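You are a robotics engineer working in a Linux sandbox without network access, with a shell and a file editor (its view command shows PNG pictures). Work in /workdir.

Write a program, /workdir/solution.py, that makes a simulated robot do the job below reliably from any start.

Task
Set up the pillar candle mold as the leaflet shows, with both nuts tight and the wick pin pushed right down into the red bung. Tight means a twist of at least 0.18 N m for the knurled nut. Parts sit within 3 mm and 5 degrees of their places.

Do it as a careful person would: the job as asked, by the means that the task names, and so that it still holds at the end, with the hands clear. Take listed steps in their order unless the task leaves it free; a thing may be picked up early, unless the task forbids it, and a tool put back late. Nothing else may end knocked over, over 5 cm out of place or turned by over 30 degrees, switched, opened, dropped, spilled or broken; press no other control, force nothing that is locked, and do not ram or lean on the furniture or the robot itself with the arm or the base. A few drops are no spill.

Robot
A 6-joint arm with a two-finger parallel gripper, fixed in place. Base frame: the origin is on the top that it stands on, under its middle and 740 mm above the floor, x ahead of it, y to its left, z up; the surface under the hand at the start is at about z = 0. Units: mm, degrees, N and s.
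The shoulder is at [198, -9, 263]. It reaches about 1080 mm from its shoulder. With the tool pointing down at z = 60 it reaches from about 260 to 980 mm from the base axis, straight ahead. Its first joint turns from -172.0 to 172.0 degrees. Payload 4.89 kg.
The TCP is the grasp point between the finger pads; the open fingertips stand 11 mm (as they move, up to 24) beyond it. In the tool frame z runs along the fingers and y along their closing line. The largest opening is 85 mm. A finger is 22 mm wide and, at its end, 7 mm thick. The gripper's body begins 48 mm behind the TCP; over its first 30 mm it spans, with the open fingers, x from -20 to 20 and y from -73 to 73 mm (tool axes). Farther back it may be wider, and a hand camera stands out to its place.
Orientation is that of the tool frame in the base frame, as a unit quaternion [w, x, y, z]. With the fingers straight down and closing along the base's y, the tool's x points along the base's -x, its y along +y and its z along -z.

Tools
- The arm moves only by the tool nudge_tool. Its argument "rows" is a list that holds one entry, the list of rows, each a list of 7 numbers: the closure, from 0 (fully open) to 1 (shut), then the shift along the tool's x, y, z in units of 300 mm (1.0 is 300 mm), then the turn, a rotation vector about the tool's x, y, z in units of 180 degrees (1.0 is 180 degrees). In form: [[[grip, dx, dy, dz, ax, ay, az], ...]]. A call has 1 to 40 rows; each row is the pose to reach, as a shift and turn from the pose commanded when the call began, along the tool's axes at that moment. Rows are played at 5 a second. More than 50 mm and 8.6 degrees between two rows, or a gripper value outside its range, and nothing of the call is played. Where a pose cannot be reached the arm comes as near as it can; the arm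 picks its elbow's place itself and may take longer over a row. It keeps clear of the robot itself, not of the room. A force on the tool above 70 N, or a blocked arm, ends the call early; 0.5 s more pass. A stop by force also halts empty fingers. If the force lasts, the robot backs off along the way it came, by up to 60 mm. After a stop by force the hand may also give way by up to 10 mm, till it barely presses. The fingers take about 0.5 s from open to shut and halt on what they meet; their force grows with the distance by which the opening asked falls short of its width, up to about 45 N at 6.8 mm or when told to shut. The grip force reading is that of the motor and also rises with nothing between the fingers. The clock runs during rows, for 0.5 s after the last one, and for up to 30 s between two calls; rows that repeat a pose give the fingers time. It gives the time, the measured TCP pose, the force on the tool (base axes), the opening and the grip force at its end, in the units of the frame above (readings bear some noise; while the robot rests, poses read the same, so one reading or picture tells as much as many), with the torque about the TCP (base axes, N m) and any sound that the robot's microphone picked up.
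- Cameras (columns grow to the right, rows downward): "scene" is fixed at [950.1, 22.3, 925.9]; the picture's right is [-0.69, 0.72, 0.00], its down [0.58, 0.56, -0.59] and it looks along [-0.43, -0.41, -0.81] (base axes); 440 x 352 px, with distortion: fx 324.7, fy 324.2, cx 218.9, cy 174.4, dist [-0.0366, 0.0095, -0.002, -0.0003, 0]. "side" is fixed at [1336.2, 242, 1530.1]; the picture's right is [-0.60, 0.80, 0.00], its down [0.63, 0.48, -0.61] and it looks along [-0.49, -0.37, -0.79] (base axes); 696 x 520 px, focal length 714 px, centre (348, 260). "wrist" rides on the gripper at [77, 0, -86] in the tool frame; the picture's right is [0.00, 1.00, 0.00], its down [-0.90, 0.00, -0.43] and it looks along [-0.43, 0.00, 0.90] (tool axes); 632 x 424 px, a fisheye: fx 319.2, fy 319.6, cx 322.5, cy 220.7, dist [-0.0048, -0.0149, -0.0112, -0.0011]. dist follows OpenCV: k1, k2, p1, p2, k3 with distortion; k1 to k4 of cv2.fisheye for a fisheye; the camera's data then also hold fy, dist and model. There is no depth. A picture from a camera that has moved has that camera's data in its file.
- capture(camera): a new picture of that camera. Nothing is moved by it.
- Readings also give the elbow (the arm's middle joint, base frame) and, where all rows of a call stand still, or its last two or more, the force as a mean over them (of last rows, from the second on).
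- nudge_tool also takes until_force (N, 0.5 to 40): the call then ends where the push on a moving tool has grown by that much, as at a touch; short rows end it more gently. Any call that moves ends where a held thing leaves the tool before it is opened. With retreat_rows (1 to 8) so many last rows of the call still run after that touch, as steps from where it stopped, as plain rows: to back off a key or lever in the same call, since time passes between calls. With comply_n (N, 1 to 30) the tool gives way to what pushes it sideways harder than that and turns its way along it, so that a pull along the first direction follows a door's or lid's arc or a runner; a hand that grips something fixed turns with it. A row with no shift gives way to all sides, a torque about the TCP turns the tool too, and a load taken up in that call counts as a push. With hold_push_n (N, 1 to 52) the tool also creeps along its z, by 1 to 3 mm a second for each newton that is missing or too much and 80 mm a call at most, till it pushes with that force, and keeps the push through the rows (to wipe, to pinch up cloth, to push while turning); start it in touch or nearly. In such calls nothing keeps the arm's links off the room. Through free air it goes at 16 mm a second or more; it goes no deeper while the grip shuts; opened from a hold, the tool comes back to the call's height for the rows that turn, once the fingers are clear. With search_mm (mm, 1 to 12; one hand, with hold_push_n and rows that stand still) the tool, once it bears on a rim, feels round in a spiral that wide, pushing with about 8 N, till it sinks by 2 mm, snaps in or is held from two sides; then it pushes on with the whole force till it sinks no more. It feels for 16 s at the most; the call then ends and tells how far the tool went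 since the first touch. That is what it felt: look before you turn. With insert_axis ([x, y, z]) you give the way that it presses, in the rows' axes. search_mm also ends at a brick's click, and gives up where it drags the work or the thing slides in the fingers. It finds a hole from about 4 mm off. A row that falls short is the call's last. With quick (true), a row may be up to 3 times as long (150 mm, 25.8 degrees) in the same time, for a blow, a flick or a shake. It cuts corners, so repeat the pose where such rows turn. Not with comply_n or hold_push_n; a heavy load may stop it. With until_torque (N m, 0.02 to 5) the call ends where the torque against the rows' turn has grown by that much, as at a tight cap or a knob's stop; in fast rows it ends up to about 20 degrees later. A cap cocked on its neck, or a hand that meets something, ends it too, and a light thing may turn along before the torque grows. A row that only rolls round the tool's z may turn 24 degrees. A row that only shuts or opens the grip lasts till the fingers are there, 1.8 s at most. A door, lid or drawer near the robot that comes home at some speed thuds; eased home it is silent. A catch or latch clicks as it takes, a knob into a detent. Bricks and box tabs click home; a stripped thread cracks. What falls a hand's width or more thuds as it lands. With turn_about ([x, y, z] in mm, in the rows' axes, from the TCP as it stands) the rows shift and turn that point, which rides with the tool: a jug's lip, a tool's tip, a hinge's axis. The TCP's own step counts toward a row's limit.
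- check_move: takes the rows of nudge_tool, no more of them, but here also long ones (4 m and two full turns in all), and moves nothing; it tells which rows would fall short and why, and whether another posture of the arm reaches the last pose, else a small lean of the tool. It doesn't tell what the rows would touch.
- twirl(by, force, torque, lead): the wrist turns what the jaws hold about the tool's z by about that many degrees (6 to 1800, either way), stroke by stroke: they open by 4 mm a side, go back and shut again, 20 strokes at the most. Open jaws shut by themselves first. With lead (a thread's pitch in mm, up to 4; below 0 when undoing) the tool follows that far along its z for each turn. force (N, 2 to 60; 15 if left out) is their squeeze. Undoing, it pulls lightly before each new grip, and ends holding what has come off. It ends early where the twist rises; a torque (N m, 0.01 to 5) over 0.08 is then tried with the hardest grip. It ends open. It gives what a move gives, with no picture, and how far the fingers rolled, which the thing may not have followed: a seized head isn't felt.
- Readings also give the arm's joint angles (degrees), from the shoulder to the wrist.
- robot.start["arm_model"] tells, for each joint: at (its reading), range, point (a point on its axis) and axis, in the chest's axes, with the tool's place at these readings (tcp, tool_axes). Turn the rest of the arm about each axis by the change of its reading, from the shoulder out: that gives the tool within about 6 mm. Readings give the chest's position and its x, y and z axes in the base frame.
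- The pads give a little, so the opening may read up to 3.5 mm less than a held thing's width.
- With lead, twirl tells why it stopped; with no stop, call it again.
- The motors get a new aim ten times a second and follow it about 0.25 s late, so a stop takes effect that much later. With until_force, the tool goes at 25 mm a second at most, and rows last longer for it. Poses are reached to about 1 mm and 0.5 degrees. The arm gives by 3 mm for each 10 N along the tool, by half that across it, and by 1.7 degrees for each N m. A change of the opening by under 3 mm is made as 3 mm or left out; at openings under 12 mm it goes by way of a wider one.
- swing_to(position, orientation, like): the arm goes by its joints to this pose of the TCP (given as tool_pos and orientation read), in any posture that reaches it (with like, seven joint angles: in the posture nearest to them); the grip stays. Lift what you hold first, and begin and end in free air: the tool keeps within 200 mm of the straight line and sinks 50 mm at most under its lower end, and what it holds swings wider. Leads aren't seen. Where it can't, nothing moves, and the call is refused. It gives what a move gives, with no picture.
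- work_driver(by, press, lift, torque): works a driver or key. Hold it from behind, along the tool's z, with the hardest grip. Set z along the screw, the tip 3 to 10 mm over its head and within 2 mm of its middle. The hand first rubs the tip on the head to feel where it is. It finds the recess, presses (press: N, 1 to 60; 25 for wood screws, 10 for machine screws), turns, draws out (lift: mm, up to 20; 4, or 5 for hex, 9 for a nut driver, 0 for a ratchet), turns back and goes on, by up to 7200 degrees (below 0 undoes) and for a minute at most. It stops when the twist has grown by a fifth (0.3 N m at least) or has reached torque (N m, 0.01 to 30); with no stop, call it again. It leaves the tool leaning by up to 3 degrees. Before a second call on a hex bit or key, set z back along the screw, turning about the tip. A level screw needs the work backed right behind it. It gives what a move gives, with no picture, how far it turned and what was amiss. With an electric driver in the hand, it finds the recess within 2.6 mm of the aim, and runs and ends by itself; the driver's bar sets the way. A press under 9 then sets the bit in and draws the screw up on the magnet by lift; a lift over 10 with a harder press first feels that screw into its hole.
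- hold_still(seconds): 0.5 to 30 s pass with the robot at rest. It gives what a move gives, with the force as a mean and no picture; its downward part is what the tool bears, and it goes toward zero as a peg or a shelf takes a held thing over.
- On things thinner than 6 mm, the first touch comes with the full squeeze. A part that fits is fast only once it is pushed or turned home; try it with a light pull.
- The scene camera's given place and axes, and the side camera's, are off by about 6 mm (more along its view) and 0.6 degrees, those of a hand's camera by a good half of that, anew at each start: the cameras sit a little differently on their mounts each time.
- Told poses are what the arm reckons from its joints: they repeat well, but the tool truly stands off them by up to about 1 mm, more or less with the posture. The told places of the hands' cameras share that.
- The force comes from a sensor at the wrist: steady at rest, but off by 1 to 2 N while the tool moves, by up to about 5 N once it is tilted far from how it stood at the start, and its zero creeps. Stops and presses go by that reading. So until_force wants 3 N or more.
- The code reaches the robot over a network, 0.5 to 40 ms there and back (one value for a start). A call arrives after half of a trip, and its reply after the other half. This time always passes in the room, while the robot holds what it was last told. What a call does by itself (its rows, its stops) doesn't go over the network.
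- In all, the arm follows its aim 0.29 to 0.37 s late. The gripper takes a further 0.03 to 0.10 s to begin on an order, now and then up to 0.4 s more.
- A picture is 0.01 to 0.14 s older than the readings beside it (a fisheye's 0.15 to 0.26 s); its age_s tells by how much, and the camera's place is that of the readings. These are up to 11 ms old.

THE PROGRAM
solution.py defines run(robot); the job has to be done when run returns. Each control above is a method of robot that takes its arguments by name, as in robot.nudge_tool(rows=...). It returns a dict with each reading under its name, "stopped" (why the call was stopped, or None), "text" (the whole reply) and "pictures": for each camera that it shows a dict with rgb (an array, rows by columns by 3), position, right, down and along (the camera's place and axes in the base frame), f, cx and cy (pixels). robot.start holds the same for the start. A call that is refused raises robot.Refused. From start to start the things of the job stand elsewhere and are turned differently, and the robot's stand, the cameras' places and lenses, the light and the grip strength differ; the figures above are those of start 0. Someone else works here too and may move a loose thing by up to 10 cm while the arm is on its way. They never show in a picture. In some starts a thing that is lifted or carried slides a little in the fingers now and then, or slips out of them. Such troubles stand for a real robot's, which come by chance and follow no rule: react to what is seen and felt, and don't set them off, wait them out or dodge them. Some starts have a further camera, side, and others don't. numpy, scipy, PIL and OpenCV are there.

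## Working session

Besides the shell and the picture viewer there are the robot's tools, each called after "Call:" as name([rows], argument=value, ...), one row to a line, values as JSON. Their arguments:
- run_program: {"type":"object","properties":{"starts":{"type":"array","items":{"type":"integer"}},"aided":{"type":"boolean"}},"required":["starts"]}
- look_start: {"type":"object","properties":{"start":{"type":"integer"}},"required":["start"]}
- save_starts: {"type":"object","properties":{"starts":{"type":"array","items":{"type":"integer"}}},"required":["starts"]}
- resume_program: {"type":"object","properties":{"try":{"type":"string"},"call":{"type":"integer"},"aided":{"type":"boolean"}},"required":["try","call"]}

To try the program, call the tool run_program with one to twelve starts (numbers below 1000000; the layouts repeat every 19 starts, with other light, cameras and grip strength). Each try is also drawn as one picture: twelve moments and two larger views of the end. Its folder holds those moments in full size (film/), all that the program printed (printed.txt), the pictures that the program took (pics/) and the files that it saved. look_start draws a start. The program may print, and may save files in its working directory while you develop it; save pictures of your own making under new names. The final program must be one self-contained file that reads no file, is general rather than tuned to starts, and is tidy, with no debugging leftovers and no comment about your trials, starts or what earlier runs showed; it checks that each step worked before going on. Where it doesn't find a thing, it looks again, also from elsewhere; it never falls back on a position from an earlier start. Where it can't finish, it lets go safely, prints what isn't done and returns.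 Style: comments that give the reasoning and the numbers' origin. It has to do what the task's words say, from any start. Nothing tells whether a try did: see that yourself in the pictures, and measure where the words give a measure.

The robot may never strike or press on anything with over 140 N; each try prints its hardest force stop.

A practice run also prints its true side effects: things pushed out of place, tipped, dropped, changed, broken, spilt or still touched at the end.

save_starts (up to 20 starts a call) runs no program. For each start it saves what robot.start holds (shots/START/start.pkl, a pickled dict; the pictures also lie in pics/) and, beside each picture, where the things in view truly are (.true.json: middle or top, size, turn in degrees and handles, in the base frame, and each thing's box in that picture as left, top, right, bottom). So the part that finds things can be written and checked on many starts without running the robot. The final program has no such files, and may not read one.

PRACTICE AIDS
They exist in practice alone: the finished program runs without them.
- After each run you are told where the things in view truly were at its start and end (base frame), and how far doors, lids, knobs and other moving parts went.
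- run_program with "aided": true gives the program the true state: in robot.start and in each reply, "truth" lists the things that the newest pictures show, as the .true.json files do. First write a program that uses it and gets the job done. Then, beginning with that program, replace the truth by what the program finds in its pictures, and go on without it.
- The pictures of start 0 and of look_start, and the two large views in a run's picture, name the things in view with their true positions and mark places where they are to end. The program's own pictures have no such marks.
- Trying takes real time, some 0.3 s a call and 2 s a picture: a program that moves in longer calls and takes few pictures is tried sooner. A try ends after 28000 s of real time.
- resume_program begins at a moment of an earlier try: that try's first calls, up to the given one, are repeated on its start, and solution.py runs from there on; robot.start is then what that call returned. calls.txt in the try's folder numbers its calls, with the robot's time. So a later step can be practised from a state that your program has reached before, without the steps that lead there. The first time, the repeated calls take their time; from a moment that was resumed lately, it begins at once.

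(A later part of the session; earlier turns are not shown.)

```bash
cd /workdir; cat src/d_view.py
```

```text
# ---------------------------------------------------------------- pictures

def ramp(values, low, high):
    return np.clip((values - low) / (high - low), 0, 1)


def nudged(pose, change, about=None):
    """pose, shifted by change[:3] and turned by the rotation vector change[3:], in its own frame or that of about."""
    step = frame(change[:3], cv2.Rodrigues(np.radians(np.asarray(change[3:], float)))[0])
    return pose @ step if about is None else about @ step @ inverse(about) @ pose


def grid(*spans):
    """All changes for nudged; each span is 0, or how far to go either way and the step."""
    return list(itertools.product(*(np.arange(-s[0], s[0] + 1e-6, s[1]) if s else (0,) for s in spans)))


class Camera:
    """What all pictures of one camera share."""

    def __init__(self):
        self.mount = np.eye(4)  # from its told pose to its true one
        self.table = None       # the table's colour as it sees it


class View:
    """One picture, with its lens model and what is derived from its colours."""

    def __init__(self, picture, camera, opening=None, tool=None):
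        self.picture, self.camera = picture, camera
        axes = np.array([picture["right"], picture["down"], picture["along"]], float).T
        self.told = frame(picture["position"], Rotation.from_matrix(axes).as_matrix())
        self.rgb = cv2.GaussianBlur(picture["rgb"].astype(np.float32), (0, 0), 0.8)
        # Black that reaches a corner lies outside the fisheye's circle.
        black, _ = ndimage.label(self.rgb.max(axis=2) <= 8)
        inside = (black == 0) | ~np.isin(black, black[[0, 0, -1, -1], [0, -1, 0, -1]])
        self.open = cv2.erode(inside.astype(np.uint8), np.ones((7, 7)), borderValue=0)
        if tool is not None:
            for piece, side in itertools.product(finger_outline(opening), (-1, 1)):
                self.paint(self.open, apply(tool, piece * [1, side, 1]), 0, 2)
            self.paint(self.open, apply(tool, np.r_[circle(38, -78, 24), circle(38, -90, 24)]), 0, 4)
        self.likeness = lru_cache(maxsize=None)(self.likeness)

    @property
    def pose(self):
        return self.told @ self.camera.mount

    @property
    def eye(self):
        return self.pose[:3, 3]

    def pixels(self, points):
        """Where points of the base frame appear: column and row."""
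        x, y, z = np.ascontiguousarray(np.moveaxis(apply(inverse(self.pose), points), -1, 0), np.float32)
        lens, k = self.picture, self.picture.get("dist")
        k = [0.0] * 5 if k is None else [float(value) for value in k]
        if lens.get("model") == "fisheye":
            r = np.sqrt(x * x + y * y) + 1e-9
            angle = np.arctan2(r, z)
            # Past 72 degrees, outside the picture, the polynomial would fold back.
            a2 = np.minimum(angle, 1.25) ** 2
            scale = angle * (1 + a2 * (k[0] + a2 * (k[1] + a2 * (k[2] + a2 * k[3])))) / r
            u, v = x * scale, y * scale
        else:
            x, y = (np.clip(c / np.maximum(z, 1e-3), -2, 2) for c in (x, y))
            r2 = x * x + y * y
            scale = 1 + r2 * (k[0] + r2 * (k[1] + r2 * k[4]))
            u = x * scale + 2 * k[2] * x * y + k[3] * (r2 + 2 * x * x)
            v = y * scale + 2 * k[3] * x * y + k[2] * (r2 + 2 * y * y)
        return np.stack([u * lens["f"] + lens["cx"], v * lens.get("fy", lens["f"]) + lens["cy"]], -1)

    def normals(self, points, tangents):
        """Pixels of edge points, and the edge's unit normal there."""
        pixels = self.pixels(points)
        along = self.pixels(points + 0.5 * tangents) - pixels
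        return pixels, along[..., ::-1] * [1, -1] / (np.linalg.norm(along, axis=-1, keepdims=True) + 1e-9)

    @staticmethod
    def sample(image, pixels):
        """The image's values at the pixels; 0 outside it."""
        places = pixels.reshape(-1, 2).astype(np.float32)
        # remap takes maps of at most 32767 columns, so they are folded into rows.
        folded = np.resize(places, (len(places) // 1024 + 1, 1024, 2)) if len(places) else np.zeros((1, 1, 2), np.float32)
        return cv2.remap(image, folded, None, cv2.INTER_LINEAR).ravel()[:len(places)].reshape(pixels.shape[:-1])

    def paint(self, image, points, value, margin=0):
        """Fills the convex outline of the points, widened by margin pixels."""
        outline = cv2.convexHull(np.round(self.pixels(points)).astype(np.int32))
        cv2.fillConvexPoly(image, outline, value)
        if margin:
            cv2.polylines(image, [outline], True, value, 2 * margin)
        return image

    @cached_property
    def tones(self):
        """Brightness, redness and blueness as logarithms, so that light and colour cast only add."""
        red, green, blue = np.moveaxis(np.log(cv2.GaussianBlur(self.rgb, (0, 0), 0.7) + 6), -1, 0)
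        return np.array([(red + green + blue) / 3, red - green, blue - green])

    def likeness(self, shape):
        """For each pixel, how much its colour is the thing's, from 0 to 1.

        The ramps lie midway between the table's colour and the thing's."""
        light, red, blue = self.tones - self.camera.table[:, None, None]
        grey = (blue - red) / 0.36  # 0 on the brown table, 1 on white or steel, over 2 on blue
        pale = ramp(grey, 0.45, 0.7) * ramp(grey, 1.8, 1.4)
        if shape is BUNG.shape:
            return ramp(red, 0.25, 0.45)
        if shape is BAR.shape:
            return ramp(grey, 1.5, 2.1)
        if shape is NUT.shape:  # brass, or nearly white where it mirrors a lamp
            return np.maximum(ramp(blue, -0.2, -0.32) * ramp(red, 0.35, 0.25), ramp(light, 0.55, 0.7) * ramp(grey, 0.9, 0.6))
        if shape is PIN.shape:
            return ramp(light, -0.3, -0.5) * ramp(grey, 0.3, 0.6) * ramp(grey, 1.8, 1.4)
        if shape is HOLDER:
            return ramp(blue, -0.04, -0.09)
        if shape is TUBE.shape:  # it takes the table's brown half way to grey; before pale things it can't be told
            return ramp(grey, 0.12, 0.32) * ramp(grey, 1.8, 1.4) * ramp(light, -0.6, -0.45) * (1 - 0.6 * ramp(light, 0.1, 0.3))
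        return pale * ramp(light, -0.3, -0.05)

    @cached_property
    def channels(self):
        """Grey and two colour differences; the latter count more, as shadows hardly change them."""
        red, green, blue = np.moveaxis(self.rgb, -1, 0)
        return np.array([(red + green + blue) / 3, 1.2 * (red - green), 1.2 * (blue - green)])

    @cached_property
    def grain(self):
        """Edge direction as cosine and sine of twice its normal's angle, faded where no edge stands out of the noise."""
        gx, gy = (ndimage.gaussian_filter(self.channels, (0, 0.8, 0.8), order=order) for order in ((0, 0, 1), (0, 1, 0)))
        energy = (gx * gx + gy * gy).sum(axis=0)
        energy += 5 * np.median(energy[self.open > 0])
        return (gx * gx - gy * gy).sum(axis=0) / energy, 2 * (gx * gy).sum(axis=0) / energy

    def support(self, points, tangents):
        """For each edge point, from -1 to 1: whether the picture has an edge there that runs its way."""
        pixels, normals = self.normals(points, tangents)
        x, y = normals[..., 0], normals[..., 1]
        return self.sample(self.grain[0], pixels) * (x * x - y * y) + self.sample(self.grain[1], pixels) * 2 * x * y

    def trace(self, points, tangents, reach):
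        """Finds the picture's edge near each edge point, up to reach pixels across it.

        Returns its place, its normal and a weight from 0 to 1."""
        pixels, normals = self.normals(points, tangents)
        offsets = np.arange(-reach - 1, reach + 1.01, 0.5)
        strip = (pixels[:, None, None] + offsets[:, None, None] * normals[:, None, None]
                 + np.array([-1.0, 0, 1])[:, None] * (normals[:, None, None, ::-1] * [1, -1]))
        profile = np.array([self.sample(channel, strip).mean(axis=2) for channel in self.channels])
        slope = np.linalg.norm(profile[..., 2:] - profile[..., :-2], axis=0)
        left, middle, right = slope[:, :-2], slope[:, 1:-1], slope[:, 2:]
        # Of several edges, the nearer one is preferred unless it is much fainter.
        merit = (middle >= left) * (middle > right) * np.sqrt(middle) * np.exp(-(offsets[2:-2] / reach) ** 2)
        best = np.arange(len(points)), merit.argmax(axis=1)
        peak = offsets[2:-2][best[1]] + 0.25 * (right - left)[best] / np.maximum((2 * middle - left - right)[best], 1e-6)
        weight = (merit[best] > 0) * ramp(middle[best], 1.5, 8)
        return pixels + np.clip(peak, -reach, reach)[:, None] * normals, normals, weight


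class Sighting:
    """A shape as some views should show it, with the means to fit its pose to them."""

    def __init__(self, shape, views, world=None, ignore=()):
        self.shape, self.views, self.world, self.ignore = shape, views, world, ignore

    def edges(self, view, pose):
        """The edge points that the view can show, in the shape's frame."""
        points, tangents = self.shape.edges(apply(inverse(pose), view.eye))
        placed = apply(pose, points)
        shown = view.sample(view.open, view.pixels(placed)) > 0
        if self.world:
            shown &= self.world.shows(placed, view.eye, self.ignore)
        return points[shown], tangents[shown]

    def supports(self, poses, pose):
        """Mean edge support of poses that all look about like pose."""
        poses = np.asarray(poses)
        turns, total, count = poses[:, :3, :3].transpose(0, 2, 1), 0.0, 0
        for view in self.views:
            points, tangents = (part[::3 if len(poses) > 1 else 1] for part in self.edges(view, pose))
            total += view.support(points @ turns + poses[:, None, :3, 3], tangents @ turns).sum(axis=1)
            count += len(points)
        return total / max(count, 15)

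    def support(self, pose):
        return self.supports([pose], pose)[0]

    def evidence(self, pose):
        """Unlike the mean support, this grows with each edge that is explained; 0.35 is what chance may give."""
        return (self.support(pose) - 0.35) * sum(len(self.edges(view, pose)[0]) for view in self.views)

    def shown(self, pose):
        """The share of its facing edges that the first view can show."""
        view = self.views[0]
        return len(self.edges(view, pose)[0]) / len(self.shape.edges(apply(inverse(pose), view.eye))[0])

    def search(self, pose, changes, about=None):
        """The best supported of the poses that the changes make of pose."""
        poses = [nudged(pose, change, about) for change in changes]
        return poses[np.argmax(self.supports(poses, pose))]

    def refine(self, place, spread, reaches=(3, 2, 1.5), starts=None):
        """Least squares on the traced edges; returns the pose that fits.

        place(x) gives a pose, and spread how large each x is likely to be.
        starts may give for each view a pose at which to trace the first time."""
        x = np.zeros(len(spread))
        for reach in reaches:
            traced = []
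            for view, pose in zip(self.views, starts or itertools.repeat(place(x))):
                points, tangents = self.edges(view, pose)
                if len(points):
                    traced.append((view, points, *view.trace(apply(pose, points), tangents @ pose[:3, :3].T, reach)))

            def misses(x):
                pose = place(x)
                return np.concatenate([x / spread] + [
                    weight * ((view.pixels(apply(pose, points)) - found) * normals).sum(axis=1)
                    for view, points, found, normals, weight in traced])

            for scale in (20, 3, 1) if starts else (reach / 3,) * 3:
                now = misses(x)
                J = np.array([(misses(x + step) - now) / 0.01 for step in 0.01 * np.eye(len(x))]).T
                # Cauchy weights keep a wrongly traced edge from pulling.
                trust = 1 / (1 + (now / scale) ** 2)
                trust[:len(x)] = 1
                x = x - np.linalg.solve(J.T @ (trust[:, None] * J), J.T @ (trust * now))
            starts = None
        return place(x)

    def fit(self, pose, spans, about, reaches=(3, 2, 1.5)):
        """Searches over the spans, as for grid, then refines in the same directions."""
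        pose, free = self.search(pose, grid(*spans), about), np.eye(6)[[bool(span) for span in spans]]
        return self.refine(lambda x: nudged(pose, x @ free, about), [span[0] for span in spans if span], reaches)

    @cached_property
    def telling(self):
        """For each view, the pixels whose colour tells something: not those of known things of the same colour."""
        masks = []
        for view in self.views:
            masks.append(view.open.copy())
            for thing in self.world.known if self.world else ():
                if thing not in self.ignore:
                    for solid in thing.shape.blocks:
                        area = view.paint(np.zeros_like(view.open), apply(thing.pose, solid), 1, 2) & view.open
                        if area.any() and cv2.mean(view.likeness(self.shape), area)[0] > 0.2:
                            masks[-1][area > 0] = 0
        return masks

    def fill(self, spots, offsets):
        """Mean likeness at each spot plus each set of offsets, over the views that show it.

        A quarter of a blank view is added, so that what is hardly seen counts little."""
        total, count = 0.0, 0.25
        for view, telling in zip(self.views, self.telling):
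            pixels = view.pixels(spots[:, None, None] + offsets)
            shown = view.sample(telling, pixels).astype(float)
            if self.world:
                shown *= self.world.shows(spots + offsets.mean(axis=(0, 1)), view.eye, self.ignore)[:, None, None]
            total = total + (view.sample(view.likeness(self.shape), pixels) * shown).mean(axis=2)
            count = count + shown.mean(axis=2)
        return total / count

    def propose(self, rest, spots, yaws, keep):
        """The few distinct poses, of rest put on the spots and turned by the yaws, where its colour shows best."""
        core = apply(rest, self.shape.core)
        probe = spots[:, None] + core[np.argsort(np.hypot(core[:, 0], core[:, 1]))[:4]]
        hits = [view.sample(view.likeness(self.shape) * telling, view.pixels(probe)).mean(axis=1)
                for view, telling in zip(self.views, self.telling)]
        spots = spots[np.max(hits, axis=0) > 0.3]
        if self.world and len(spots):
            spots = spots[self.world.gap(spots + core.mean(axis=0), self.ignore) > 0]
        if not len(spots):
            return []
        inner, outer = (self.fill(spots, np.array([apply(turn("z", yaw), points) for yaw in yaws]))
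                        for points in (core, self.shape.beside(rest)))
        fills = inner - outer
        best, poses = fills.max(axis=1), []
        while len(poses) < keep and best.max() > 0.12:
            k = best.argmax()
            poses.append(upright(*spots[k], yaws[fills[k].argmax()]) @ rest)
            best[np.linalg.norm(spots - spots[k], axis=1) < 28] = 0
        return poses

    def silhouettes(self, near, keep):
        """A few distinct poses, turned any way, in which the shape fills its colour near that point.

        Random poses are bred: the best eighth of them is copied with ever smaller changes."""
        chance, count = np.random.default_rng(0), 2400
        turns, places = Rotation.random(count, chance), chance.normal(near, 12, (count, 3))
        core = self.shape.core - self.shape.bulk
        for spread in np.geomspace(6, 0.6, 8):
            places = places + chance.normal(0, spread, (count, 3))
            turns = Rotation.from_rotvec(chance.normal(0, 2.5 * spread, (count, 3)), degrees=True) * turns
            offsets = core @ turns.as_matrix().transpose(0, 2, 1) + (places - near)[:, None]
            order = np.argsort(-self.fill(near[None], offsets)[0])[:count // 8].repeat(8)
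            turns, places = turns[order], places[order]
        poses = []
        for place, matrix in zip(places[::8], turns.as_matrix()[::8]):
            if len(poses) < keep and all(abs(matrix[:, 2] @ pose[:3, 2]) < 0.97 for pose in poses):
                poses.append(frame(place, matrix) @ frame(-self.shape.bulk))
        return poses

    def settle(self, pose, reach, spin):
        """Slides a resting pose by up to reach mm, and turns it by up to spin degrees, onto the picture's edges."""
        slide, twist = (reach, reach / 6), spin and (spin, spin / 4)
        return self.fit(pose, (slide, slide, 0, 0, 0, twist), frame(apply(pose, self.shape.bulk)))

    def free(self, pose):
        """Fits a pose in all its freedoms, from a start that is off by up to some 4 mm and 12 degrees."""
        about = pose @ frame(self.shape.bulk)
        return self.refine(lambda x: nudged(pose, x, about), [4, 4, 4, 10, 10, 10], (8, 6, 4, 3, 2, 1.5))

    def quality(self, pose):
        """From 0 to 1: its edges have to be there, and its colour has to stand out from what is round it.

        A lamp's glare can spoil the colour; very clear edges make up for that."""
        fill, support = self.fill(np.zeros((1, 3)), apply(pose, self.shape.core)[None])[0, 0], max(self.support(pose), 0)
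        return support * max(fill - 0.5 * self.surround(pose), support - 0.35, 0)

    def best(self, poses):
        """The highest quality among the poses, and the pose that has it."""
        return max(((self.quality(pose), pose) for pose in poses), key=lambda pair: pair[0], default=(0, None))

    def surround(self, pose):
        """Mean likeness in a band round the outline."""
        total = count = 0.0
        for view, telling in zip(self.views, self.telling):
            outline = apply(pose, self.shape.hull)
            band = view.paint(view.paint(np.zeros_like(view.open), outline, 1, 9), outline, 0, 3) * telling
            total, count = total + view.likeness(self.shape)[band > 0].sum(), count + band.sum()
        return total / max(count, 1)


def spots_round(middle, reach, step):
    """A grid on the table within reach of middle."""
    line = np.arange(-reach, reach + 1, step)
    spots = np.stack(np.meshgrid(line, line, [0.0]), -1).reshape(-1, 3)
    return spots[np.linalg.norm(spots, axis=1) <= reach] + [middle[0], middle[1], 0]


def table_colour(views, middle):
    """The commonest colour round middle."""
    spots, tones = spots_round(middle, 350, 10), []
    for view in views:
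        pixels = view.pixels(spots)
        pixels = pixels[view.sample(view.open, pixels) > 0]
        tones.append([view.sample(tone, pixels) for tone in view.tones])
    tones = np.concatenate(tones, axis=1)
    colour = np.median(tones, axis=1)
    for width in (0.2, 0.1):
        colour = np.median(tones[:, np.abs(tones[1:].T - colour[1:]).max(axis=1) < width], axis=1)
    return colour


def table_outline(views, middle):
    """The convex outline of the largest patch of the table's colour near middle."""
    line = np.arange(-900.0, 900, 8)
    spots = np.stack(np.meshgrid(line + middle[0], line + middle[1], [0.0]), -1)[:, :, 0]
    bare = np.zeros(spots.shape[:2], bool)
    for view in views:
        light, red, blue = view.tones - view.camera.table[:, None, None]
        bare |= view.sample(view.open * (np.maximum(abs(red), abs(blue)) < 0.06) * (light > -0.7), view.pixels(spots)) > 0
    patches, _ = ndimage.label(ndimage.binary_opening(bare, np.ones((5, 5))))
    largest = np.bincount(patches[patches > 0]).argmax()
    return cv2.convexHull(spots[patches == largest][:, :2].astype(np.float32))[:, 0]


def inset(outline, points):
    """How far the points lie inside a convex outline that runs anticlockwise."""
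    sides = np.roll(outline, -1, axis=0) - outline
    inward = sides[:, ::-1] * [-1, 1] / np.linalg.norm(sides, axis=1, keepdims=True)
    return (points[..., :2] @ inward.T - (outline * inward).sum(axis=1)).min(axis=-1)
```

```bash
cd /workdir; cat src/e_eyes.py; cat src/g_steps.py
```

```text
class Eyes:
    """Fills the world from pictures and keeps it up to date."""

    def __init__(self, robot, arm, world):
        self.robot, self.arm, self.world = robot, arm, world
        self.wrist = Camera()
        self.lens = apply(inverse(arm.measured), robot.start["pictures"]["wrist"]["position"])  # in the tool frame
        # The scene camera is too coarse for the parts, but it is aimed at the work.
        self.scene = View(robot.start["pictures"]["scene"], Camera())
        self.middle = self.scene.eye - self.scene.pose[:3, 2] * self.scene.eye[2] / self.scene.pose[2, 2]
        self.scene.camera.table = table_colour([self.scene], self.middle)
        self.outline = table_outline([self.scene], self.middle)

    def look(self):
        picture = self.robot.capture(camera="wrist")["pictures"]["wrist"]
        return View(picture, self.wrist, self.arm.width, self.arm.measured)

    def spots(self, middle, reach, step, margin=0):
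        spots = spots_round(middle, reach, step)
        return spots[inset(self.outline, spots) > margin]

    # -------- what stays in place

    def learn_table(self, views):
        self.wrist.table = table_colour(views, self.middle)
        self.outline = table_outline([self.scene, *views], self.middle)
        for view in views:
            view.likeness.cache_clear()

    def find_leaflet(self, views):
        """The leaflet is the tallest thing on the table, so it is found first."""
        sighting, poses = Sighting(LEAFLET, [self.scene, *views]), []
        # It hides the table behind it, so it may stand outside the outline.
        for pose in sighting.propose(np.eye(4), self.spots(self.middle, 700, 30, -120), np.arange(0, 360, 12), 3):
            for finer in sighting.propose(np.eye(4), spots_round(pose[:3, 3], 60, 8), yaw_of(pose) + np.arange(-15, 16, 3), 1):
                poses.append(sighting.settle(finer, 36, 6))
        quality, pose = sighting.best(poses)
        if quality > 0.2:
            self.world.leaflet.pose = pose

    def find_plate(self, view):
        sighting = Sighting(PLATE, [view], self.world, [self.world.plate])
        poses = sighting.propose(np.eye(4), self.spots(self.middle, 600, 8, 50), np.arange(0, 180, 8), 3)
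        quality, pose = sighting.best([sighting.settle(pose, 9, 6) for pose in poses])
        if quality > 0.28:
            self.world.plate.pose = pose

    def calibrate(self, views):
        """Fits the plate and the camera's true place on the hand to views from all sides; true if they agree."""
        plate, starts = self.world.plate, []
        for view in views:
            single = Sighting(PLATE, [view])
            rough = single.search(plate.pose, grid((15, 1.5), (15, 1.5), 0, 0, 0, (3, 3)))
            starts.append(single.refine(lambda x: nudged(rough, x), [5, 5, 5, 0.5, 0.5, 1], (4, 2)))

        def place(x):
            self.wrist.mount = nudged(np.eye(4), x[3:])
            return nudged(plate.pose, (x[0], x[1], 0, 0, 0, x[2]))

        sighting = Sighting(PLATE, views)
        # The mount is said to be off by some 3 mm, more along the view, and 0.4 degrees.
        plate.pose = sighting.refine(place, [10, 10, 3, 3, 3, 5, 0.4, 0.4, 0.4], (2, 2, 1.5), starts)
        return sighting.support(plate.pose) > 0.5

    def find_holder(self, views, pin):
        sighting = Sighting(HOLDER, views, self.world, [pin, self.world.holder])
        poses = [sighting.settle(upright(*pin.pose[:2, 3], 0, yaw), 6, 12) for yaw in range(0, 90, 22)]
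        self.world.holder.pose = sighting.best(poses)[1]

    # -------- the parts

    def locate(self, part, views, spots, tilts=(0,)):
        """The quality and the pose of the best sighting of the part on the spots."""
        kind, poses = part.kind, []
        sighting = Sighting(kind.shape, views, self.world, [part])
        for tilt in tilts:
            yaws = np.arange(0, 180, 6) if kind is BAR else np.arange(0, 360, 10) if tilt % 180 else [0]
            poses += [sighting.settle(pose, 6, 6 * (len(yaws) > 1)) for pose in sighting.propose(kind.rest(tilt), spots, yaws, 3)]
        return sighting.best(poses)

    def find(self, part, views):
        """Looks for the part, the right way up, all over the table; true if it was found."""
        quality, pose = self.locate(part, views, self.spots(self.world.plate.pose[:3, 3], 700, 5, 10))
        if quality > part.kind.sure:
            part.pose = pose
        return quality > part.kind.sure

    def hideouts(self):
        """The spots where a part may have fallen: the table, and the plate with all that stands on it."""
        middle = self.world.plate.pose[:3, 3]
        layers = [spots_round(middle, 90, 5) + z * UP for z in np.arange(PLATE_TOP, STUD_TOP + 10, 14)]
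        return np.concatenate([self.spots(middle, 700, 5, -20), *layers])

    def examine(self, part, views, rough):
        """Fits the part, however it lies, to close views from several sides; true if it is there."""
        kind, near = part.kind, apply(rough, part.shape.bulk)
        sighting, middle = Sighting(kind.shape, views, self.world, [part]), frame(part.shape.bulk)

        def both_ways(pose):
            """An outline hardly tells which way round the part is."""
            return pose, nudged(pose, (0, 0, 0, 180, 0, 0), pose @ middle)

        starts = [start for pose in sighting.silhouettes(near, 4) for start in both_ways(pose)]
        starts += [sighting.search(pose, grid((12, 2), (12, 2), (20, 2.5), 0, 0, 0), frame(near)) for pose in both_ways(rough)]
        pose = max((sighting.free(start) for start in starts), key=sighting.evidence)
        # Mostly it just rests on the table; that is believed unless the free fit is clearly better.
        resting = self.locate(part, views, spots_round(near, 40, 2), kind.tilts)[1]
        if resting is not None and sighting.evidence(resting) > 0.9 * sighting.evidence(pose):
            pose = resting
        if sighting.quality(pose) > 0.6 * kind.sure:
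            if kind is PIN:  # its head is alike at both ends
                rod, sway = Sighting(ROD, views, self.world, [part]), (5, 0.5)
                pose = max((rod.search(T, grid(0, 0, 0, sway, sway, 0), T @ middle) for T in both_ways(pose)), key=rod.support)
            part.pose = kind.tidied(pose)
        return part.pose is not None

    def follow(self, part, view):
        """Measures the part where it was known to be or, if it was moved, near there; true if it was seen."""
        kind = part.kind
        sighting = Sighting(kind.shape, [view], self.world, [part])
        turnable = kind is BAR or 30 < lean_of(part.pose) < 150
        quality, pose = sighting.best([sighting.settle(part.pose, 6, 6 * turnable)])
        # Someone may move a thing by up to 100 mm.
        moved = self.locate(part, [view], self.spots(part.pose[:3, 3], 130, 3), [kind.tilt_of(part.pose)])
        if moved[0] > quality + 0.05:
            quality, pose = moved[0], kind.aligned(moved[1], part.pose)
        seen = quality > kind.sure * (0.6 if distance(pose, part.pose) < 8 else 1)  # less proof where it is expected
        if seen:
            part.pose = pose
        return seen

    def watch(self, view, besides):
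        """Follows the other loose parts that no longer show where the view should have them."""
        for part in self.world.parts:
            if part is not besides and part.pose is not None and not part.fitted:
                sighting = Sighting(part.shape, [view], self.world, [part])
                if sighting.shown(part.pose) > 0.4 and sighting.quality(sighting.settle(part.pose, 3, 0)) < part.kind.sure:
                    self.follow(part, view)

    def in_hand(self, part, hold, width, carried):
        """The held part's pose in the tool frame, given what it was before; None if it is not seen there."""
        view, tool = self.look(), self.arm.measured
        sighting = Sighting(part.shape, [view])
        pads = upright(*apply(tool, (0, 0, fingertip(self.arm.width) - 5)), yaw_of(tool))
        if part.kind is BUNG:  # the rubber is squashed to the opening
            tool = tool @ np.diag([1, min(1, (self.arm.width + 0.5) / width), 1, 1])

        def fit(start, along=0, down=0, swing=0):
            return sighting.fit(start, (along, 0 if swing else (1.5, 0.5), down, 0, swing, 0), pads, (2, 1.5))

        options = [(0, fit(tool @ hold, along=(1, 0.5) if carried else (6, 0.75)))]
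        if carried:
            # Flat pads leave it free to sink between them and to swing about their closing line.
            # One picture tells depth poorly, so the more freedom a fit has, the better it has to be.
            sinks = np.arange(3, part.kind.height - part.kind.tip + 3, 6)
            options += [(0.06, fit(shifted(tool @ hold, dz=-sink), down=(3, 0.5))) for sink in sinks]
            options += [(0.18, fit(options[0][1], (5, 1), (12, 1), (24, 4)))]
        support, pose = max(((sighting.support(pose) - doubt, pose) for doubt, pose in options), key=lambda pair: pair[0])
        return np.linalg.inv(tool) @ pose if support > 0.2 else None


# ---------------------------------------------------------------- the job

FIRM = 51.0     # N; push fits take up to 45 N, and the arm stops itself at 70 N
TWIST = 0.3     # N m; well over the 0.18 N m that count as tight
STARTED = 132   # height of a nut's foot when its thread meets the stud's


class Job:
    """The leaflet's steps."""

    def __init__(self, robot):
        self.hand = Hand(robot)
        self.arm, self.world = self.hand.arm, self.hand.world

    def run(self):
        self.hand.survey()
        bung, tube, collar, bar, first, second, pin = self.world.parts
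        self.fit(bung, lambda: self.insert(8), lambda seat: self.hand.press(bung, seat, 0, FIRM))
        self.fit(tube, lambda: self.insert(12), lambda seat: self.push_tube(tube, seat))
        self.fit(collar, lambda: self.insert(6, 3), lambda seat: self.hand.press(collar, seat, 46, 12))
        self.fit(bar, lambda: self.insert(6, 4), lambda seat: self.hand.press(bar, seat, 0, 8))
        self.start_nut(first, -STUD_SPAN)
        # Tightening one nut alone would tip the bar, so the first stops 0.6 of its 6 turns short.
        self.screw(first, 1950)
        self.start_nut(second, STUD_SPAN)
        for nut in (second, first, second, first):
            self.tighten(nut)
        self.fit(pin, self.insert_pin, lambda seat: self.hand.press(pin, seat, 0, FIRM))
        self.hand.rise(60)

    def fit(self, part, insert, push, along=0.0, z=None):
        """Takes the part to its place on the plate and seats it there, starting over when it gets away.

        insert puts the held part in; push drives it home and tells by how much it still stands high."""
        hand, kind = self.hand, part.kind
        seat = self.world.on_plate(along, z or kind.seat)
        for _ in range(12):
            try:
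                entered = distance(part.pose, seat) < 3 and part.pose[2, 3] < kind.entry - 3 and lean_of(part.pose) < 5
                if not entered:
                    if not self.bring(part, seat):
                        continue
                    insert()
                    hand.release()
                over = push(seat)
                if abs(over) > 2:
                    raise Slipped(f"the {kind.name} stands {over:.0f} mm off its seat")
                part.pose, part.fitted = seat, True
                return
            except Slipped:
                if hand.held:
                    hand.let_go()
                hand.search(part)
        raise Trouble(f"the {kind.name} could not be fitted")

    def bring(self, part, seat):
        """Carries the part to just over its place; false if it had to be stood up or found anew first."""
        hand, kind = self.hand, part.kind
        fallen = lean_of(part.pose) > 8
        goals = (BAR if kind is BAR else NUT).alike(at_height(seat, kind.leave), 15)
        # The pin cannot stand on the table, so it goes in with whatever hold it was picked up by.
        grasps = fitting_grasps(kind) if not fallen else turning_grasps(kind) if kind is PIN else []
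        plan = hand.plan(part, grasps, goals)
        if plan is None:
            hand.set_upright(part)
            return False
        grasp, planned, goal = plan
        if not hand.fetch(part, grasp, planned):
            return False
        for z in sorted({max(kind.entry, STUD_TOP) + 15, kind.entry + 12}, reverse=True):
            hand.carry(at_height(goal, z))
        return True

    def insert(self, force, reach=0):
        """Lowers the held part in. One that stays on the rim is felt round by up to reach mm."""
        hand, kind = self.hand, self.hand.held.kind
        hand.lower(kind.leave - 1, force)
        if reach and hand.foot > kind.entry - 3:
            self.arm.grope(reach)
            hand.lower(kind.leave - 1, force)

    def insert_pin(self):
        """Pecks for the bar's hole, then for the bung's funnel; dragging the tip would swing the pin in the pads."""
        hand, arm = self.hand, self.arm
        # The hole's chamfer catches the tip from 3 mm off, the funnel from 5.
        pecks = np.r_[circle(0, 0, 1), circle(1, 0, 6), circle(2, 0, 12)]
        aim = arm.pose @ hand.hold
        for peck in pecks:
            hand.play(arm.path(shifted(at_height(aim, PIN.entry + 5), *3.5 * peck) @ inverse(hand.hold)))
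            hand.lower(PIN.entry - 10, 5)
            if hand.foot < PIN.entry - 4:
                break
            hand.rise(6)
        else:
            raise Slipped("the pin does not find the hole in the bar")
        # From here on it can only lean about that hole; 3 degrees move the tip by 5 mm.
        aim, hole = arm.pose @ hand.hold, self.world.on_plate(0, PIN.entry - 5)
        for peck in pecks[:7]:
            hand.play(arm.path(nudged(at_height(aim, hand.foot), (0, 0, 0, *3 * peck), hole) @ inverse(hand.hold)))
            hand.lower(PIN.leave - 1, 15, 3)
            if hand.foot < BUNG.seat + BUNG.height - 1.5:
                return
            hand.rise(6)
        hand.rise(PIN.entry)
        raise Slipped("the pin does not find the funnel in the bung")

    def push_tube(self, tube, seat):
        """Fingertips curl off the thin rim under a firm push, and the pads slide at some 25 N.

        So the tube is taken deep: 50 mm over the fingertips, the fingers' links bear on its rim."""
        hand, arm = self.hand, self.arm
        arm.opening = TUBE.width + 8
        tool = hand.straight_over(tube, apply(seat, (0, 0, TUBE.height - 50 + fingertip(TUBE.width))))
        deep = shifted(tool, dz=tube.pose[2, 3] - TUBE.seat + 3)
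        hand.travel(shifted(deep, dz=58), 0)
        arm.feel(deep[2, 3], 5, 5)
        arm.grip(0)
        arm.bear_down(FIRM, tool[2, 3] - 5)
        hand.ease()
        arm.grip(TUBE.width + 8)
        hand.rise(60)
        return hand.press(tube, seat, 42, 0)

    def start_nut(self, nut, along):
        self.fit(nut, lambda: self.insert(5, 4), lambda seat: self.hand.press(nut, seat, 0, 0), along, STARTED)

    def screw(self, nut, degrees):
        """Turns the nut down by that much at most; true if it stopped for being tight."""
        hand, arm = self.hand, self.arm
        arm.opening = NUT.width + 10
        yaw = hand.kinematics.bearing(nut.pose) + 180
        tool = hanging(apply(nut.pose, (0, 0, NUT.tip + fingertip(NUT.width))), yaw)
        hand.travel(shifted(tool, dz=25), 0)
        arm.feel(tool[2, 3], 5, 5)
        done, stopped = 0, None
        while degrees - done > 30 and not stopped:
            rolled, stopped = arm.twirl(min(degrees - done, 1800), TWIST, 1.0)  # the pitch is 1 mm
            done += abs(rolled)
        nut.pose = at_height(nut.pose, max(NUT.seat, nut.pose[2, 3] - done / 360))
        hand.rise(30)
        return bool(stopped)

    def tighten(self, nut):
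        if not self.screw(nut, 3600):
            raise Trouble("a nut does not get tight")


def run(robot):
    job = Job(robot)
    try:
        job.run()
    except Trouble as trouble:
        print("Not done:", trouble)
```

```bash
cd /workdir; cat src/f_hand.py
```

```text
# ---------------------------------------------------------------- the hand

@dataclass
class Grasp:
    """A way to hold a part."""
    tool: np.ndarray  # the tool's pose in the part's frame
    width: float      # of the part between the pads
    opening: float    # of the fingers on their way down to it
    cost: float


class Slipped(Trouble):
    """The part is not where it was meant to be; it has to be found and taken anew."""


def fitting_grasps(kind):
    """Holds that keep the fingers above what the part goes into. The tool leans where reach or room is short."""
    offsets = (0, -15, 15, -30, 30) if kind is BAR else (0,)
    for pitch, offset, spare in itertools.product((0, -8, 8, -16, 16, -25, 25), offsets, (14, 8)):
        # A leaning pad's lower corner dips by 11 mm * sin(pitch).
        tips = (offset, 0, kind.tip + 11 * abs(np.sin(np.radians(pitch))))
        tool = hanging(tips, 0, pitch) @ frame((0, 0, -fingertip(kind.width)))
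        yield Grasp(tool, kind.width, kind.width + spare, abs(pitch) / 2 + abs(offset) / 5 + (14 - spare) / 2)


def turning_grasps(kind):
    """Holds across the part's widest band from all round the closing line, for a part that has fallen over."""
    hull = kind.shape.hull
    width, waist = np.ptp(hull[:, 1]), hull[hull[:, 1] == hull[:, 1].max(), 2].mean()
    # Where the band lies close over the table, only a corner of the pads gets to it.
    for pitch, (reach, aside) in itertools.product(range(-175, 180, 10), ((14, 0), (7, 0), (3, 0), (2, -6), (2, 6))):
        tool = hanging((0, 0, waist), 0, pitch) @ frame((aside, 0, reach - fingertip(width)))
        if kind.shape.gap(apply(tool, hand_hull(width + 8))).min() > 2:
            yield Grasp(tool, width, width + 12, (14 - reach) / 4 + abs(aside) / 2)


def plumb(T):
    """T itself, or with the fingers straight down if they lean far."""
    return T if lean_of(T) > 150 else hanging(T[:3, 3], yaw_of(T))


class Hand:
    """Gets about the table without touching anything, and takes, carries and sets down parts."""

    def __init__(self, robot):
        self.arm = Arm(robot)
        self.world = World()
        self.eyes = Eyes(robot, self.arm, self.world)
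        self.kinematics = self.arm.kinematics
        self.held = None   # the part between the fingers
        self.hold = None   # its pose in the tool frame
        self.grasp = None

    # -------- moving about

    def clearance(self, poses, ignore=()):
        """The least distance from the hand, with what it holds, to anything else, for each pose."""
        opening, ignore = self.grasp.width if self.held else round(self.arm.opening), (self.held, *ignore)
        points = np.array([apply(T, hand_hull(opening)) for T in poses])
        if self.held:  # it may sink in the fingers on the way
            load = np.array([apply(T @ self.hold, self.held.shape.hull) for T in poses])
            points = np.concatenate([points, load, load - 0.6 * (self.held.kind.height - self.held.kind.tip) * UP], axis=1)
        return np.minimum(self.world.gap(points, ignore).min(axis=1), self.world.spike_gap(poses, opening, ignore))

    def within_reach(self, T):
        """T, or the nearest pose toward the middle of the arm's range that it reaches."""
        outward = T[:2, 3] - self.kinematics.foot
        step = 10 * outward / np.linalg.norm(outward) * (-1 if np.linalg.norm(outward) > 550 else 1)
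        return next((shifted(T, *(k * step)) for k in range(40) if self.kinematics.reaches(shifted(T, *(k * step)))), T)

    def route(self, corners, step):
        poses = [corners[0]]
        for corner in corners[1:]:
            if not np.allclose(corner, poses[-1], atol=0.02):
                poses += self.arm.path(corner, step, poses[-1])
        return poses

    def travel(self, goal, rest=2):
        """Goes up, across and down to goal, no higher than it takes to clear everything by 20 mm.

        A hand that leans far is set straight for the way across, which keeps the wrist off the table."""
        arm = self.arm
        arm.settle()
        low = max(arm.pose[2, 3], goal[2, 3])
        for z in np.arange(low, max(low + 1, 420), 15):
            begin, end = at_height(arm.pose, z), at_height(goal, z)
            corners = [begin, plumb(begin), plumb(end), end]
            gaps = self.clearance(self.route(corners, 12))
            if gaps.min() >= (20 if z > low else min(20, gaps[0] - 1, gaps[-1] - 1)):
                break
        poses = self.route([arm.pose, *map(self.within_reach, corners), goal], 40)[1:]
        stopped = self.play(poses + [goal] * max(rest, not poses))
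        if stopped or distance(arm.pose, goal) > 3:
            raise Trouble(f"the arm did not get to {np.round(goal[:3, 3])}: {stopped}")

    def play(self, poses):
        stopped = self.arm.play(poses)
        if stopped and self.held:
            raise Slipped(f"the {self.held.kind.name} was lost or caught on the way")
        return stopped

    def rise(self, by):
        self.play(self.arm.path(shifted(self.arm.pose, dz=by)))
        self.arm.settle()

    def ease(self):
        """Takes the load off after a push."""
        self.arm.move(at_height(self.arm.pose, self.arm.measured[2, 3]))

    def view_from(self, point, z, spin=0.0, pitch=8.0):
        """A picture from z over point, or as near as is safe; spin is the hand's turn from facing the base."""
        yaw = self.kinematics.bearing(frame(point[:2])) + 180 + spin
        for lift in range(0, 260, 20):
            goal = self.within_reach(hanging((*point[:2], z + lift), yaw, pitch))
            if self.clearance([goal])[0] > 15:
                break
        self.travel(goal)
        return self.eyes.look()

    def straight_over(self, part, point):
        """The tool's pose at point, fingers down, turned just enough to have room beside the part."""
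        spins = sorted(range(-180, 180, 15), key=abs)
        tools = [hanging(point, yaw_of(self.arm.pose) + spin) for spin in spins]
        room = np.minimum(self.clearance(tools, [part]), 9)
        for k in np.argsort(-room.round(), kind="stable"):
            if self.kinematics.reaches(tools[k]):
                return tools[k]
        raise Trouble(f"the {part.kind.name} is out of reach")

    # -------- looking

    def survey(self):
        """Finds the leaflet and the plate, learns where the camera truly sits, then finds the parts."""
        world, eyes = self.world, self.eyes
        views = []
        for point in [eyes.middle, *eyes.spots(eyes.middle, 290, 200, 200)]:
            # 340 mm is well above the leaflet, wherever it stands.
            views.append(self.view_from(point, 340))
            eyes.learn_table(views)
            if world.leaflet.pose is None:
                eyes.find_leaflet(views[-2:])
            eyes.find_plate(views[-1])
            if world.leaflet.pose is not None and world.plate.pose is not None:
                break
        else:
            raise Trouble("the base plate and the leaflet were not both found")
        # The plate is the same at both ends; its y is taken to point toward the leaflet.
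        if apply(inverse(world.plate.pose), world.leaflet.pose[:3, 3])[1] < 0:
            world.plate.pose = world.plate.pose @ turn("z", 180)
        views = [self.view_from(point, 330) for point in self.lookouts()[:2]]
        eyes.learn_table(views)
        eyes.find_leaflet(views)
        # Turning the hand over the plate sets the camera's error apart from the plate's.
        views += [self.view_from(world.plate.pose[:3, 3], 190, spin, 0) for spin in (-140, -50, 40, 130)]
        if not eyes.calibrate(views):
            raise Trouble("the pictures of the base plate do not agree")
        # The plainest parts first: once known, they cannot be mistaken for the others.
        order = sorted(world.parts, key=lambda part: -part.kind.sure)
        for part in order:
            if eyes.find(part, views) and part.kind is PIN:
                eyes.find_holder(views, part)
        for part in order:
            if part.pose is None:
                self.search(part)

    def lookouts(self):
        """Places from which the table round the plate can be seen, the best first."""
        places = [(-200, -30), (200, -30), (0, -200), (0, 0), (-400, 0), (400, 0), (-300, -250), (300, -250), (0, 100)]
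        return [apply(self.world.plate.pose, (*place, 0)) for place in places]

    def search(self, part):
        """Looks for a part whose place is not known, first where it was last, and has a close look at how it lies."""
        last, part.pose = part.pose, None
        spots = self.eyes.hideouts()
        for point in ([] if last is None else [last[:3, 3]]) + self.lookouts():
            views = [self.view_from(point, 260, spin) for spin in (-70, 70)]
            quality, rough = self.eyes.locate(part, views, spots, part.kind.tilts)
            if quality > part.kind.sure / 4:  # one that leans on something fits no resting pose well
                near = apply(rough, part.shape.bulk)
                if self.eyes.examine(part, [self.view_from(near, near[2] + 100, spin, 0) for spin in (110, 0, -110)], rough):
                    return
                spots = spots[np.linalg.norm(spots - rough[:3, 3], axis=1) > 25]
        raise Trouble(f"the {part.kind.name} was not found")

    # -------- planning

    def rate(self, part, grasp, poses, opening):
        """The poses of the part that leave room for the hand, with their costs, the cheapest first."""
        # The fingers have to close on the level, and to point below it.
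        poses = [pose for pose in poses if abs(pose[2] @ grasp.tool[:, 1]) < 0.1 and pose[2] @ grasp.tool[:, 2] < -0.08]
        if not poses:
            return []
        tools = [pose @ grasp.tool for pose in poses]
        hull = hand_hull(opening)
        points = np.array([apply(tool, hull) for tool in tools])
        gaps = self.world.gap(points, [part])
        # The fingertips come close to what the part rests on; that is meant.
        tips = hull[:, 2] > fingertip(opening) - 12
        gaps = np.where(tips & (gaps > 0), np.maximum(gaps, 12 * (points[..., 2] > PLATE_TOP)), gaps).min(axis=1)
        gaps = np.minimum(gaps, self.world.spike_gap(tools, opening, [part]))
        lowest = (points[..., 2] - 5 * ~tips).min(axis=1)
        rated = []
        for pose, tool, gap, low in zip(poses, tools, gaps, lowest):
            if gap > 1.5 and low > 0.8:
                top = apply(pose, (0, 0, part.kind.height))
                sight = top + np.linspace(0.1, 1, 16)[:, None] * (apply(tool, self.eyes.lens) + 45 * UP - top)
                # The camera toward the base leaves the last joint free to turn both ways.
                spin = abs(wrap(yaw_of(tool) - self.kinematics.bearing(tool) - 180))
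                cost = 100 / min(gap, 25) + 2 * (self.world.gap(sight, [part]).min() < 8) + spin / 90
                rated.append((cost + ((180 - lean_of(tool)) / 30) ** 2, pose))
        return sorted(rated, key=lambda pair: pair[0])

    def plan(self, part, grasps, goals):
        """The roomiest grasp that the arm reaches both where the part is and at one of the goals.

        Returns it with the pose of the part, among those that look alike, and the goal; or None."""
        least, best = np.inf, None
        for grasp in sorted(grasps, key=lambda grasp: grasp.cost):
            cost, ends = grasp.cost, []
            for poses, opening in ((part.kind.alike(part.pose), grasp.opening), (goals, grasp.width + 8)):
                # Either end costs 4 even with all the room it wants.
                rated = self.rate(part, grasp, poses, opening) if cost + 8 - 4 * len(ends) < least else []
                more, pose = next((pair for pair in rated if self.reachable(pair[1] @ grasp.tool)), (np.inf, None))
                cost, ends = cost + more, ends + [pose]
            if cost < least:
                least, best = cost, (grasp, *ends)
        return best

    def reachable(self, T):
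        """Whether the arm gets to T from above with its links, 50 mm thick round their middle, clear of everything."""
        for pose in (T, shifted(T, dz=100)):
            if not self.kinematics.reaches(pose):
                return False
            links = self.kinematics.forearm(pose)
            folded = hand_gap(apply(inverse(pose), links[0]), MAX_OPENING).min() < 85  # the hand against the forearm
            if folded or min(self.world.gap(links).min(), links[..., 2].min()) < 70:
                return False
        return True

    def free_places(self, part, tilt=0, height=0):
        """Poses for the part on the nearest bare spots of the table, turned every way."""
        spots = self.eyes.spots(self.world.plate.pose[:3, 3], 300, 60, 80)
        out = np.linalg.norm(spots[:, :2] - self.kinematics.foot, axis=1)
        # The arm is at ease some 550 mm out, and a leaning hand wants 100 mm of room all round.
        crowding = np.maximum(100 - self.world.gap(spots + 10 * UP, [part]), 0)
        cost = np.linalg.norm(spots - part.pose[:3, 3], axis=1) + 2 * np.maximum(abs(out - 550) - 120, 0) + 20 * crowding
        return [upright(*spot[:2], height, yaw) @ part.kind.rest(tilt) @ turn("z", spin)
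                for spot in spots[np.argsort(cost)[:3]] for yaw in range(0, 360, 30) for spin in (90, 270)]

    # -------- taking, carrying and setting down

    def fetch(self, part, grasp, planned):
        """Takes the part and lifts it; false if it was not taken, so that the grasp has to be planned anew."""
        arm, eyes = self.arm, self.eyes
        part.pose, arm.opening = planned, grasp.opening
        # A look from high up guards the way down, a look from close by aims the hand.
        top = apply(planned, part.shape.hull)[:, 2].max()
        close = top + 22 - apply(planned @ grasp.tool, hand_hull(grasp.opening))[:, 2].min()
        for rise in (110, close):
            self.travel(self.within_reach(shifted(part.pose @ grasp.tool, dz=rise)))
            view = eyes.look()
            if not eyes.follow(part, view):
                raise Slipped(f"the {part.kind.name} is not where it was")
            eyes.watch(view, part)
            pick = part.pose @ grasp.tool
            if distance(part.pose, planned) > 8 or self.clearance([pick], [part])[0] < 1:
                return False
        arm.move(at_height(pick, arm.pose[2, 3]))
        # The fingertips may just touch what the part lies on.
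        if not arm.feel(pick[2, 3], 5, 5) or arm.measured[2, 3] < pick[2, 3] + 2:
            arm.grip(grasp.width - part.kind.bite)
            self.held, self.grasp, self.hold = part, grasp, inverse(arm.pose) @ part.pose
            if self.check_hold(carried=False):
                self.rise(45)
                return True
            self.held = None
            arm.grip(grasp.opening)
        self.rise(pick[2, 3] + close - arm.pose[2, 3])
        raise Slipped(f"the {part.kind.name} could not be taken")

    @property
    def gripping(self):
        """The pads give up to 3.5 mm, the bung's rubber some more."""
        return self.grasp.width - (8.5 if self.held.kind is BUNG else 5) < self.arm.width < self.grasp.width + 2

    def check_hold(self, carried=True):
        """Measures how the part sits in the fingers; false if it is not there."""
        hold = self.eyes.in_hand(self.held, self.hold, self.grasp.width, carried) if self.gripping else None
        if hold is not None:
            self.hold = hold
        return hold is not None

    def carry(self, pose):
        """Brings the held part to pose, allowing for how it sits in the fingers when it gets there."""
        self.travel(pose @ inverse(self.hold))
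        if not self.check_hold():
            raise Slipped(f"the {self.held.kind.name} slipped")
        self.play(self.arm.path(pose @ inverse(self.hold)) + [pose @ inverse(self.hold)])

    @property
    def foot(self):
        """Height of the held part's foot."""
        return (self.arm.measured @ self.hold)[2, 3]

    def lower(self, z, force=4.0, step=2.0):
        """Lowers the held part's foot to z; true when it met something first."""
        return self.arm.feel(z - (self.arm.pose @ self.hold)[2, 3] + self.arm.pose[2, 3], force, step)

    def release(self):
        """Lets go, and rises till the hand is over the part."""
        arm, part = self.arm, self.held
        part.pose, self.held = arm.measured @ self.hold, None
        arm.grip(self.grasp.width + 8)
        self.rise(max(apply(part.pose, part.shape.hull)[:, 2].max() + 15 - apply(arm.pose, hand_hull(arm.opening))[:, 2].min(), 5))

    def set_down(self, pose):
        """Sets the held part down at about that pose, by feel."""
        tool = pose @ inverse(self.hold)
        self.travel(shifted(tool, dz=70), 0)
        self.arm.feel(tool[2, 3] - 3, 3.5, 4)
        self.release()

    def let_go(self):
        """Empties the hand: a part that is still in it is set down on a free spot."""
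        part = self.held
        part.pose = self.arm.measured @ self.hold
        if self.gripping:
            places = [pose for pose in self.free_places(part) if self.reachable(pose @ inverse(self.hold))]
            with contextlib.suppress(Slipped):
                for _, pose in self.rate(part, self.grasp, places, self.grasp.width + 8)[:1]:
                    self.set_down(pose)
        if self.held:
            self.release()

    def set_upright(self, part):
        """Stands a fallen part on a free spot, or turns it as far that way as one hold can, or just moves it there."""
        grasps = list(turning_grasps(part.kind))
        better = [(tilt, height) for tilt, height in part.kind.rightings if tilt < max(lean_of(part.pose) - 30, 1)]
        for tilt, height in [*better, (part.kind.tilt_of(part.pose), 2)]:
            plan = self.plan(part, grasps, self.free_places(part, tilt, height))
            if plan:
                grasp, planned, goal = plan
                if self.fetch(part, grasp, planned):
                    self.set_down(goal)
                    self.search(part)
                return
        self.rake(part)
        self.search(part)

    def rake(self, part):
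        """Draws a part that can't be taken into the open, with the shut fingertips on it. A bar on its side falls flat."""
        arm, body = self.arm, apply(part.pose, part.shape.core)
        arm.opening, options = 0, []
        x, y, z = body.mean(axis=0)
        top = apply(part.pose, part.shape.hull)[:, 2].max() + fingertip(0)
        for yaw, back in itertools.product(yaw_of(part.pose) + np.arange(90, 450, 180 if part.kind is BAR else 30), (0, 180)):
            way, tool = apply(turn("z", yaw), (40, 0, 0)), hanging((x, y, top), yaw + back)
            room = min(self.clearance([tool, shifted(tool, *way)], [part]))
            if room > 1.5 and self.reachable(tool):
                options.append((min(self.world.gap(body + way, [part]).min(), 40) + min(room, 15), way, tool))
        if not options:
            raise Trouble(f"there is no room to take the {part.kind.name}")
        _, way, tool = max(options, key=lambda option: option[0])
        self.travel(shifted(tool, dz=20))
        if arm.feel(z + fingertip(0), 3, 1):
            arm.play(arm.path(shifted(arm.pose, *way), 6), until_force=20)
        self.rise(30)

    def press(self, part, seat, opening, force):
        """Presses on the part with the fingertips; returns by how much it then stands higher than at seat."""
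        arm = self.arm
        arm.opening = opening
        tool = self.straight_over(part, apply(seat, (0, 0, part.kind.height + fingertip(opening))))
        seated = tool[2, 3]
        self.travel(shifted(tool, dz=max(part.pose[2, 3] - seat[2, 3], 0) + 12), 3)
        if arm.feel(seated - 4, 4, 3) and force:
            arm.bear_down(force, seated - 5)
            self.ease()
            self.rise(7)
            arm.feel(seated - 4, 4, 2)
        over = arm.measured[2, 3] - seated
        self.rise(20)
        return over
```

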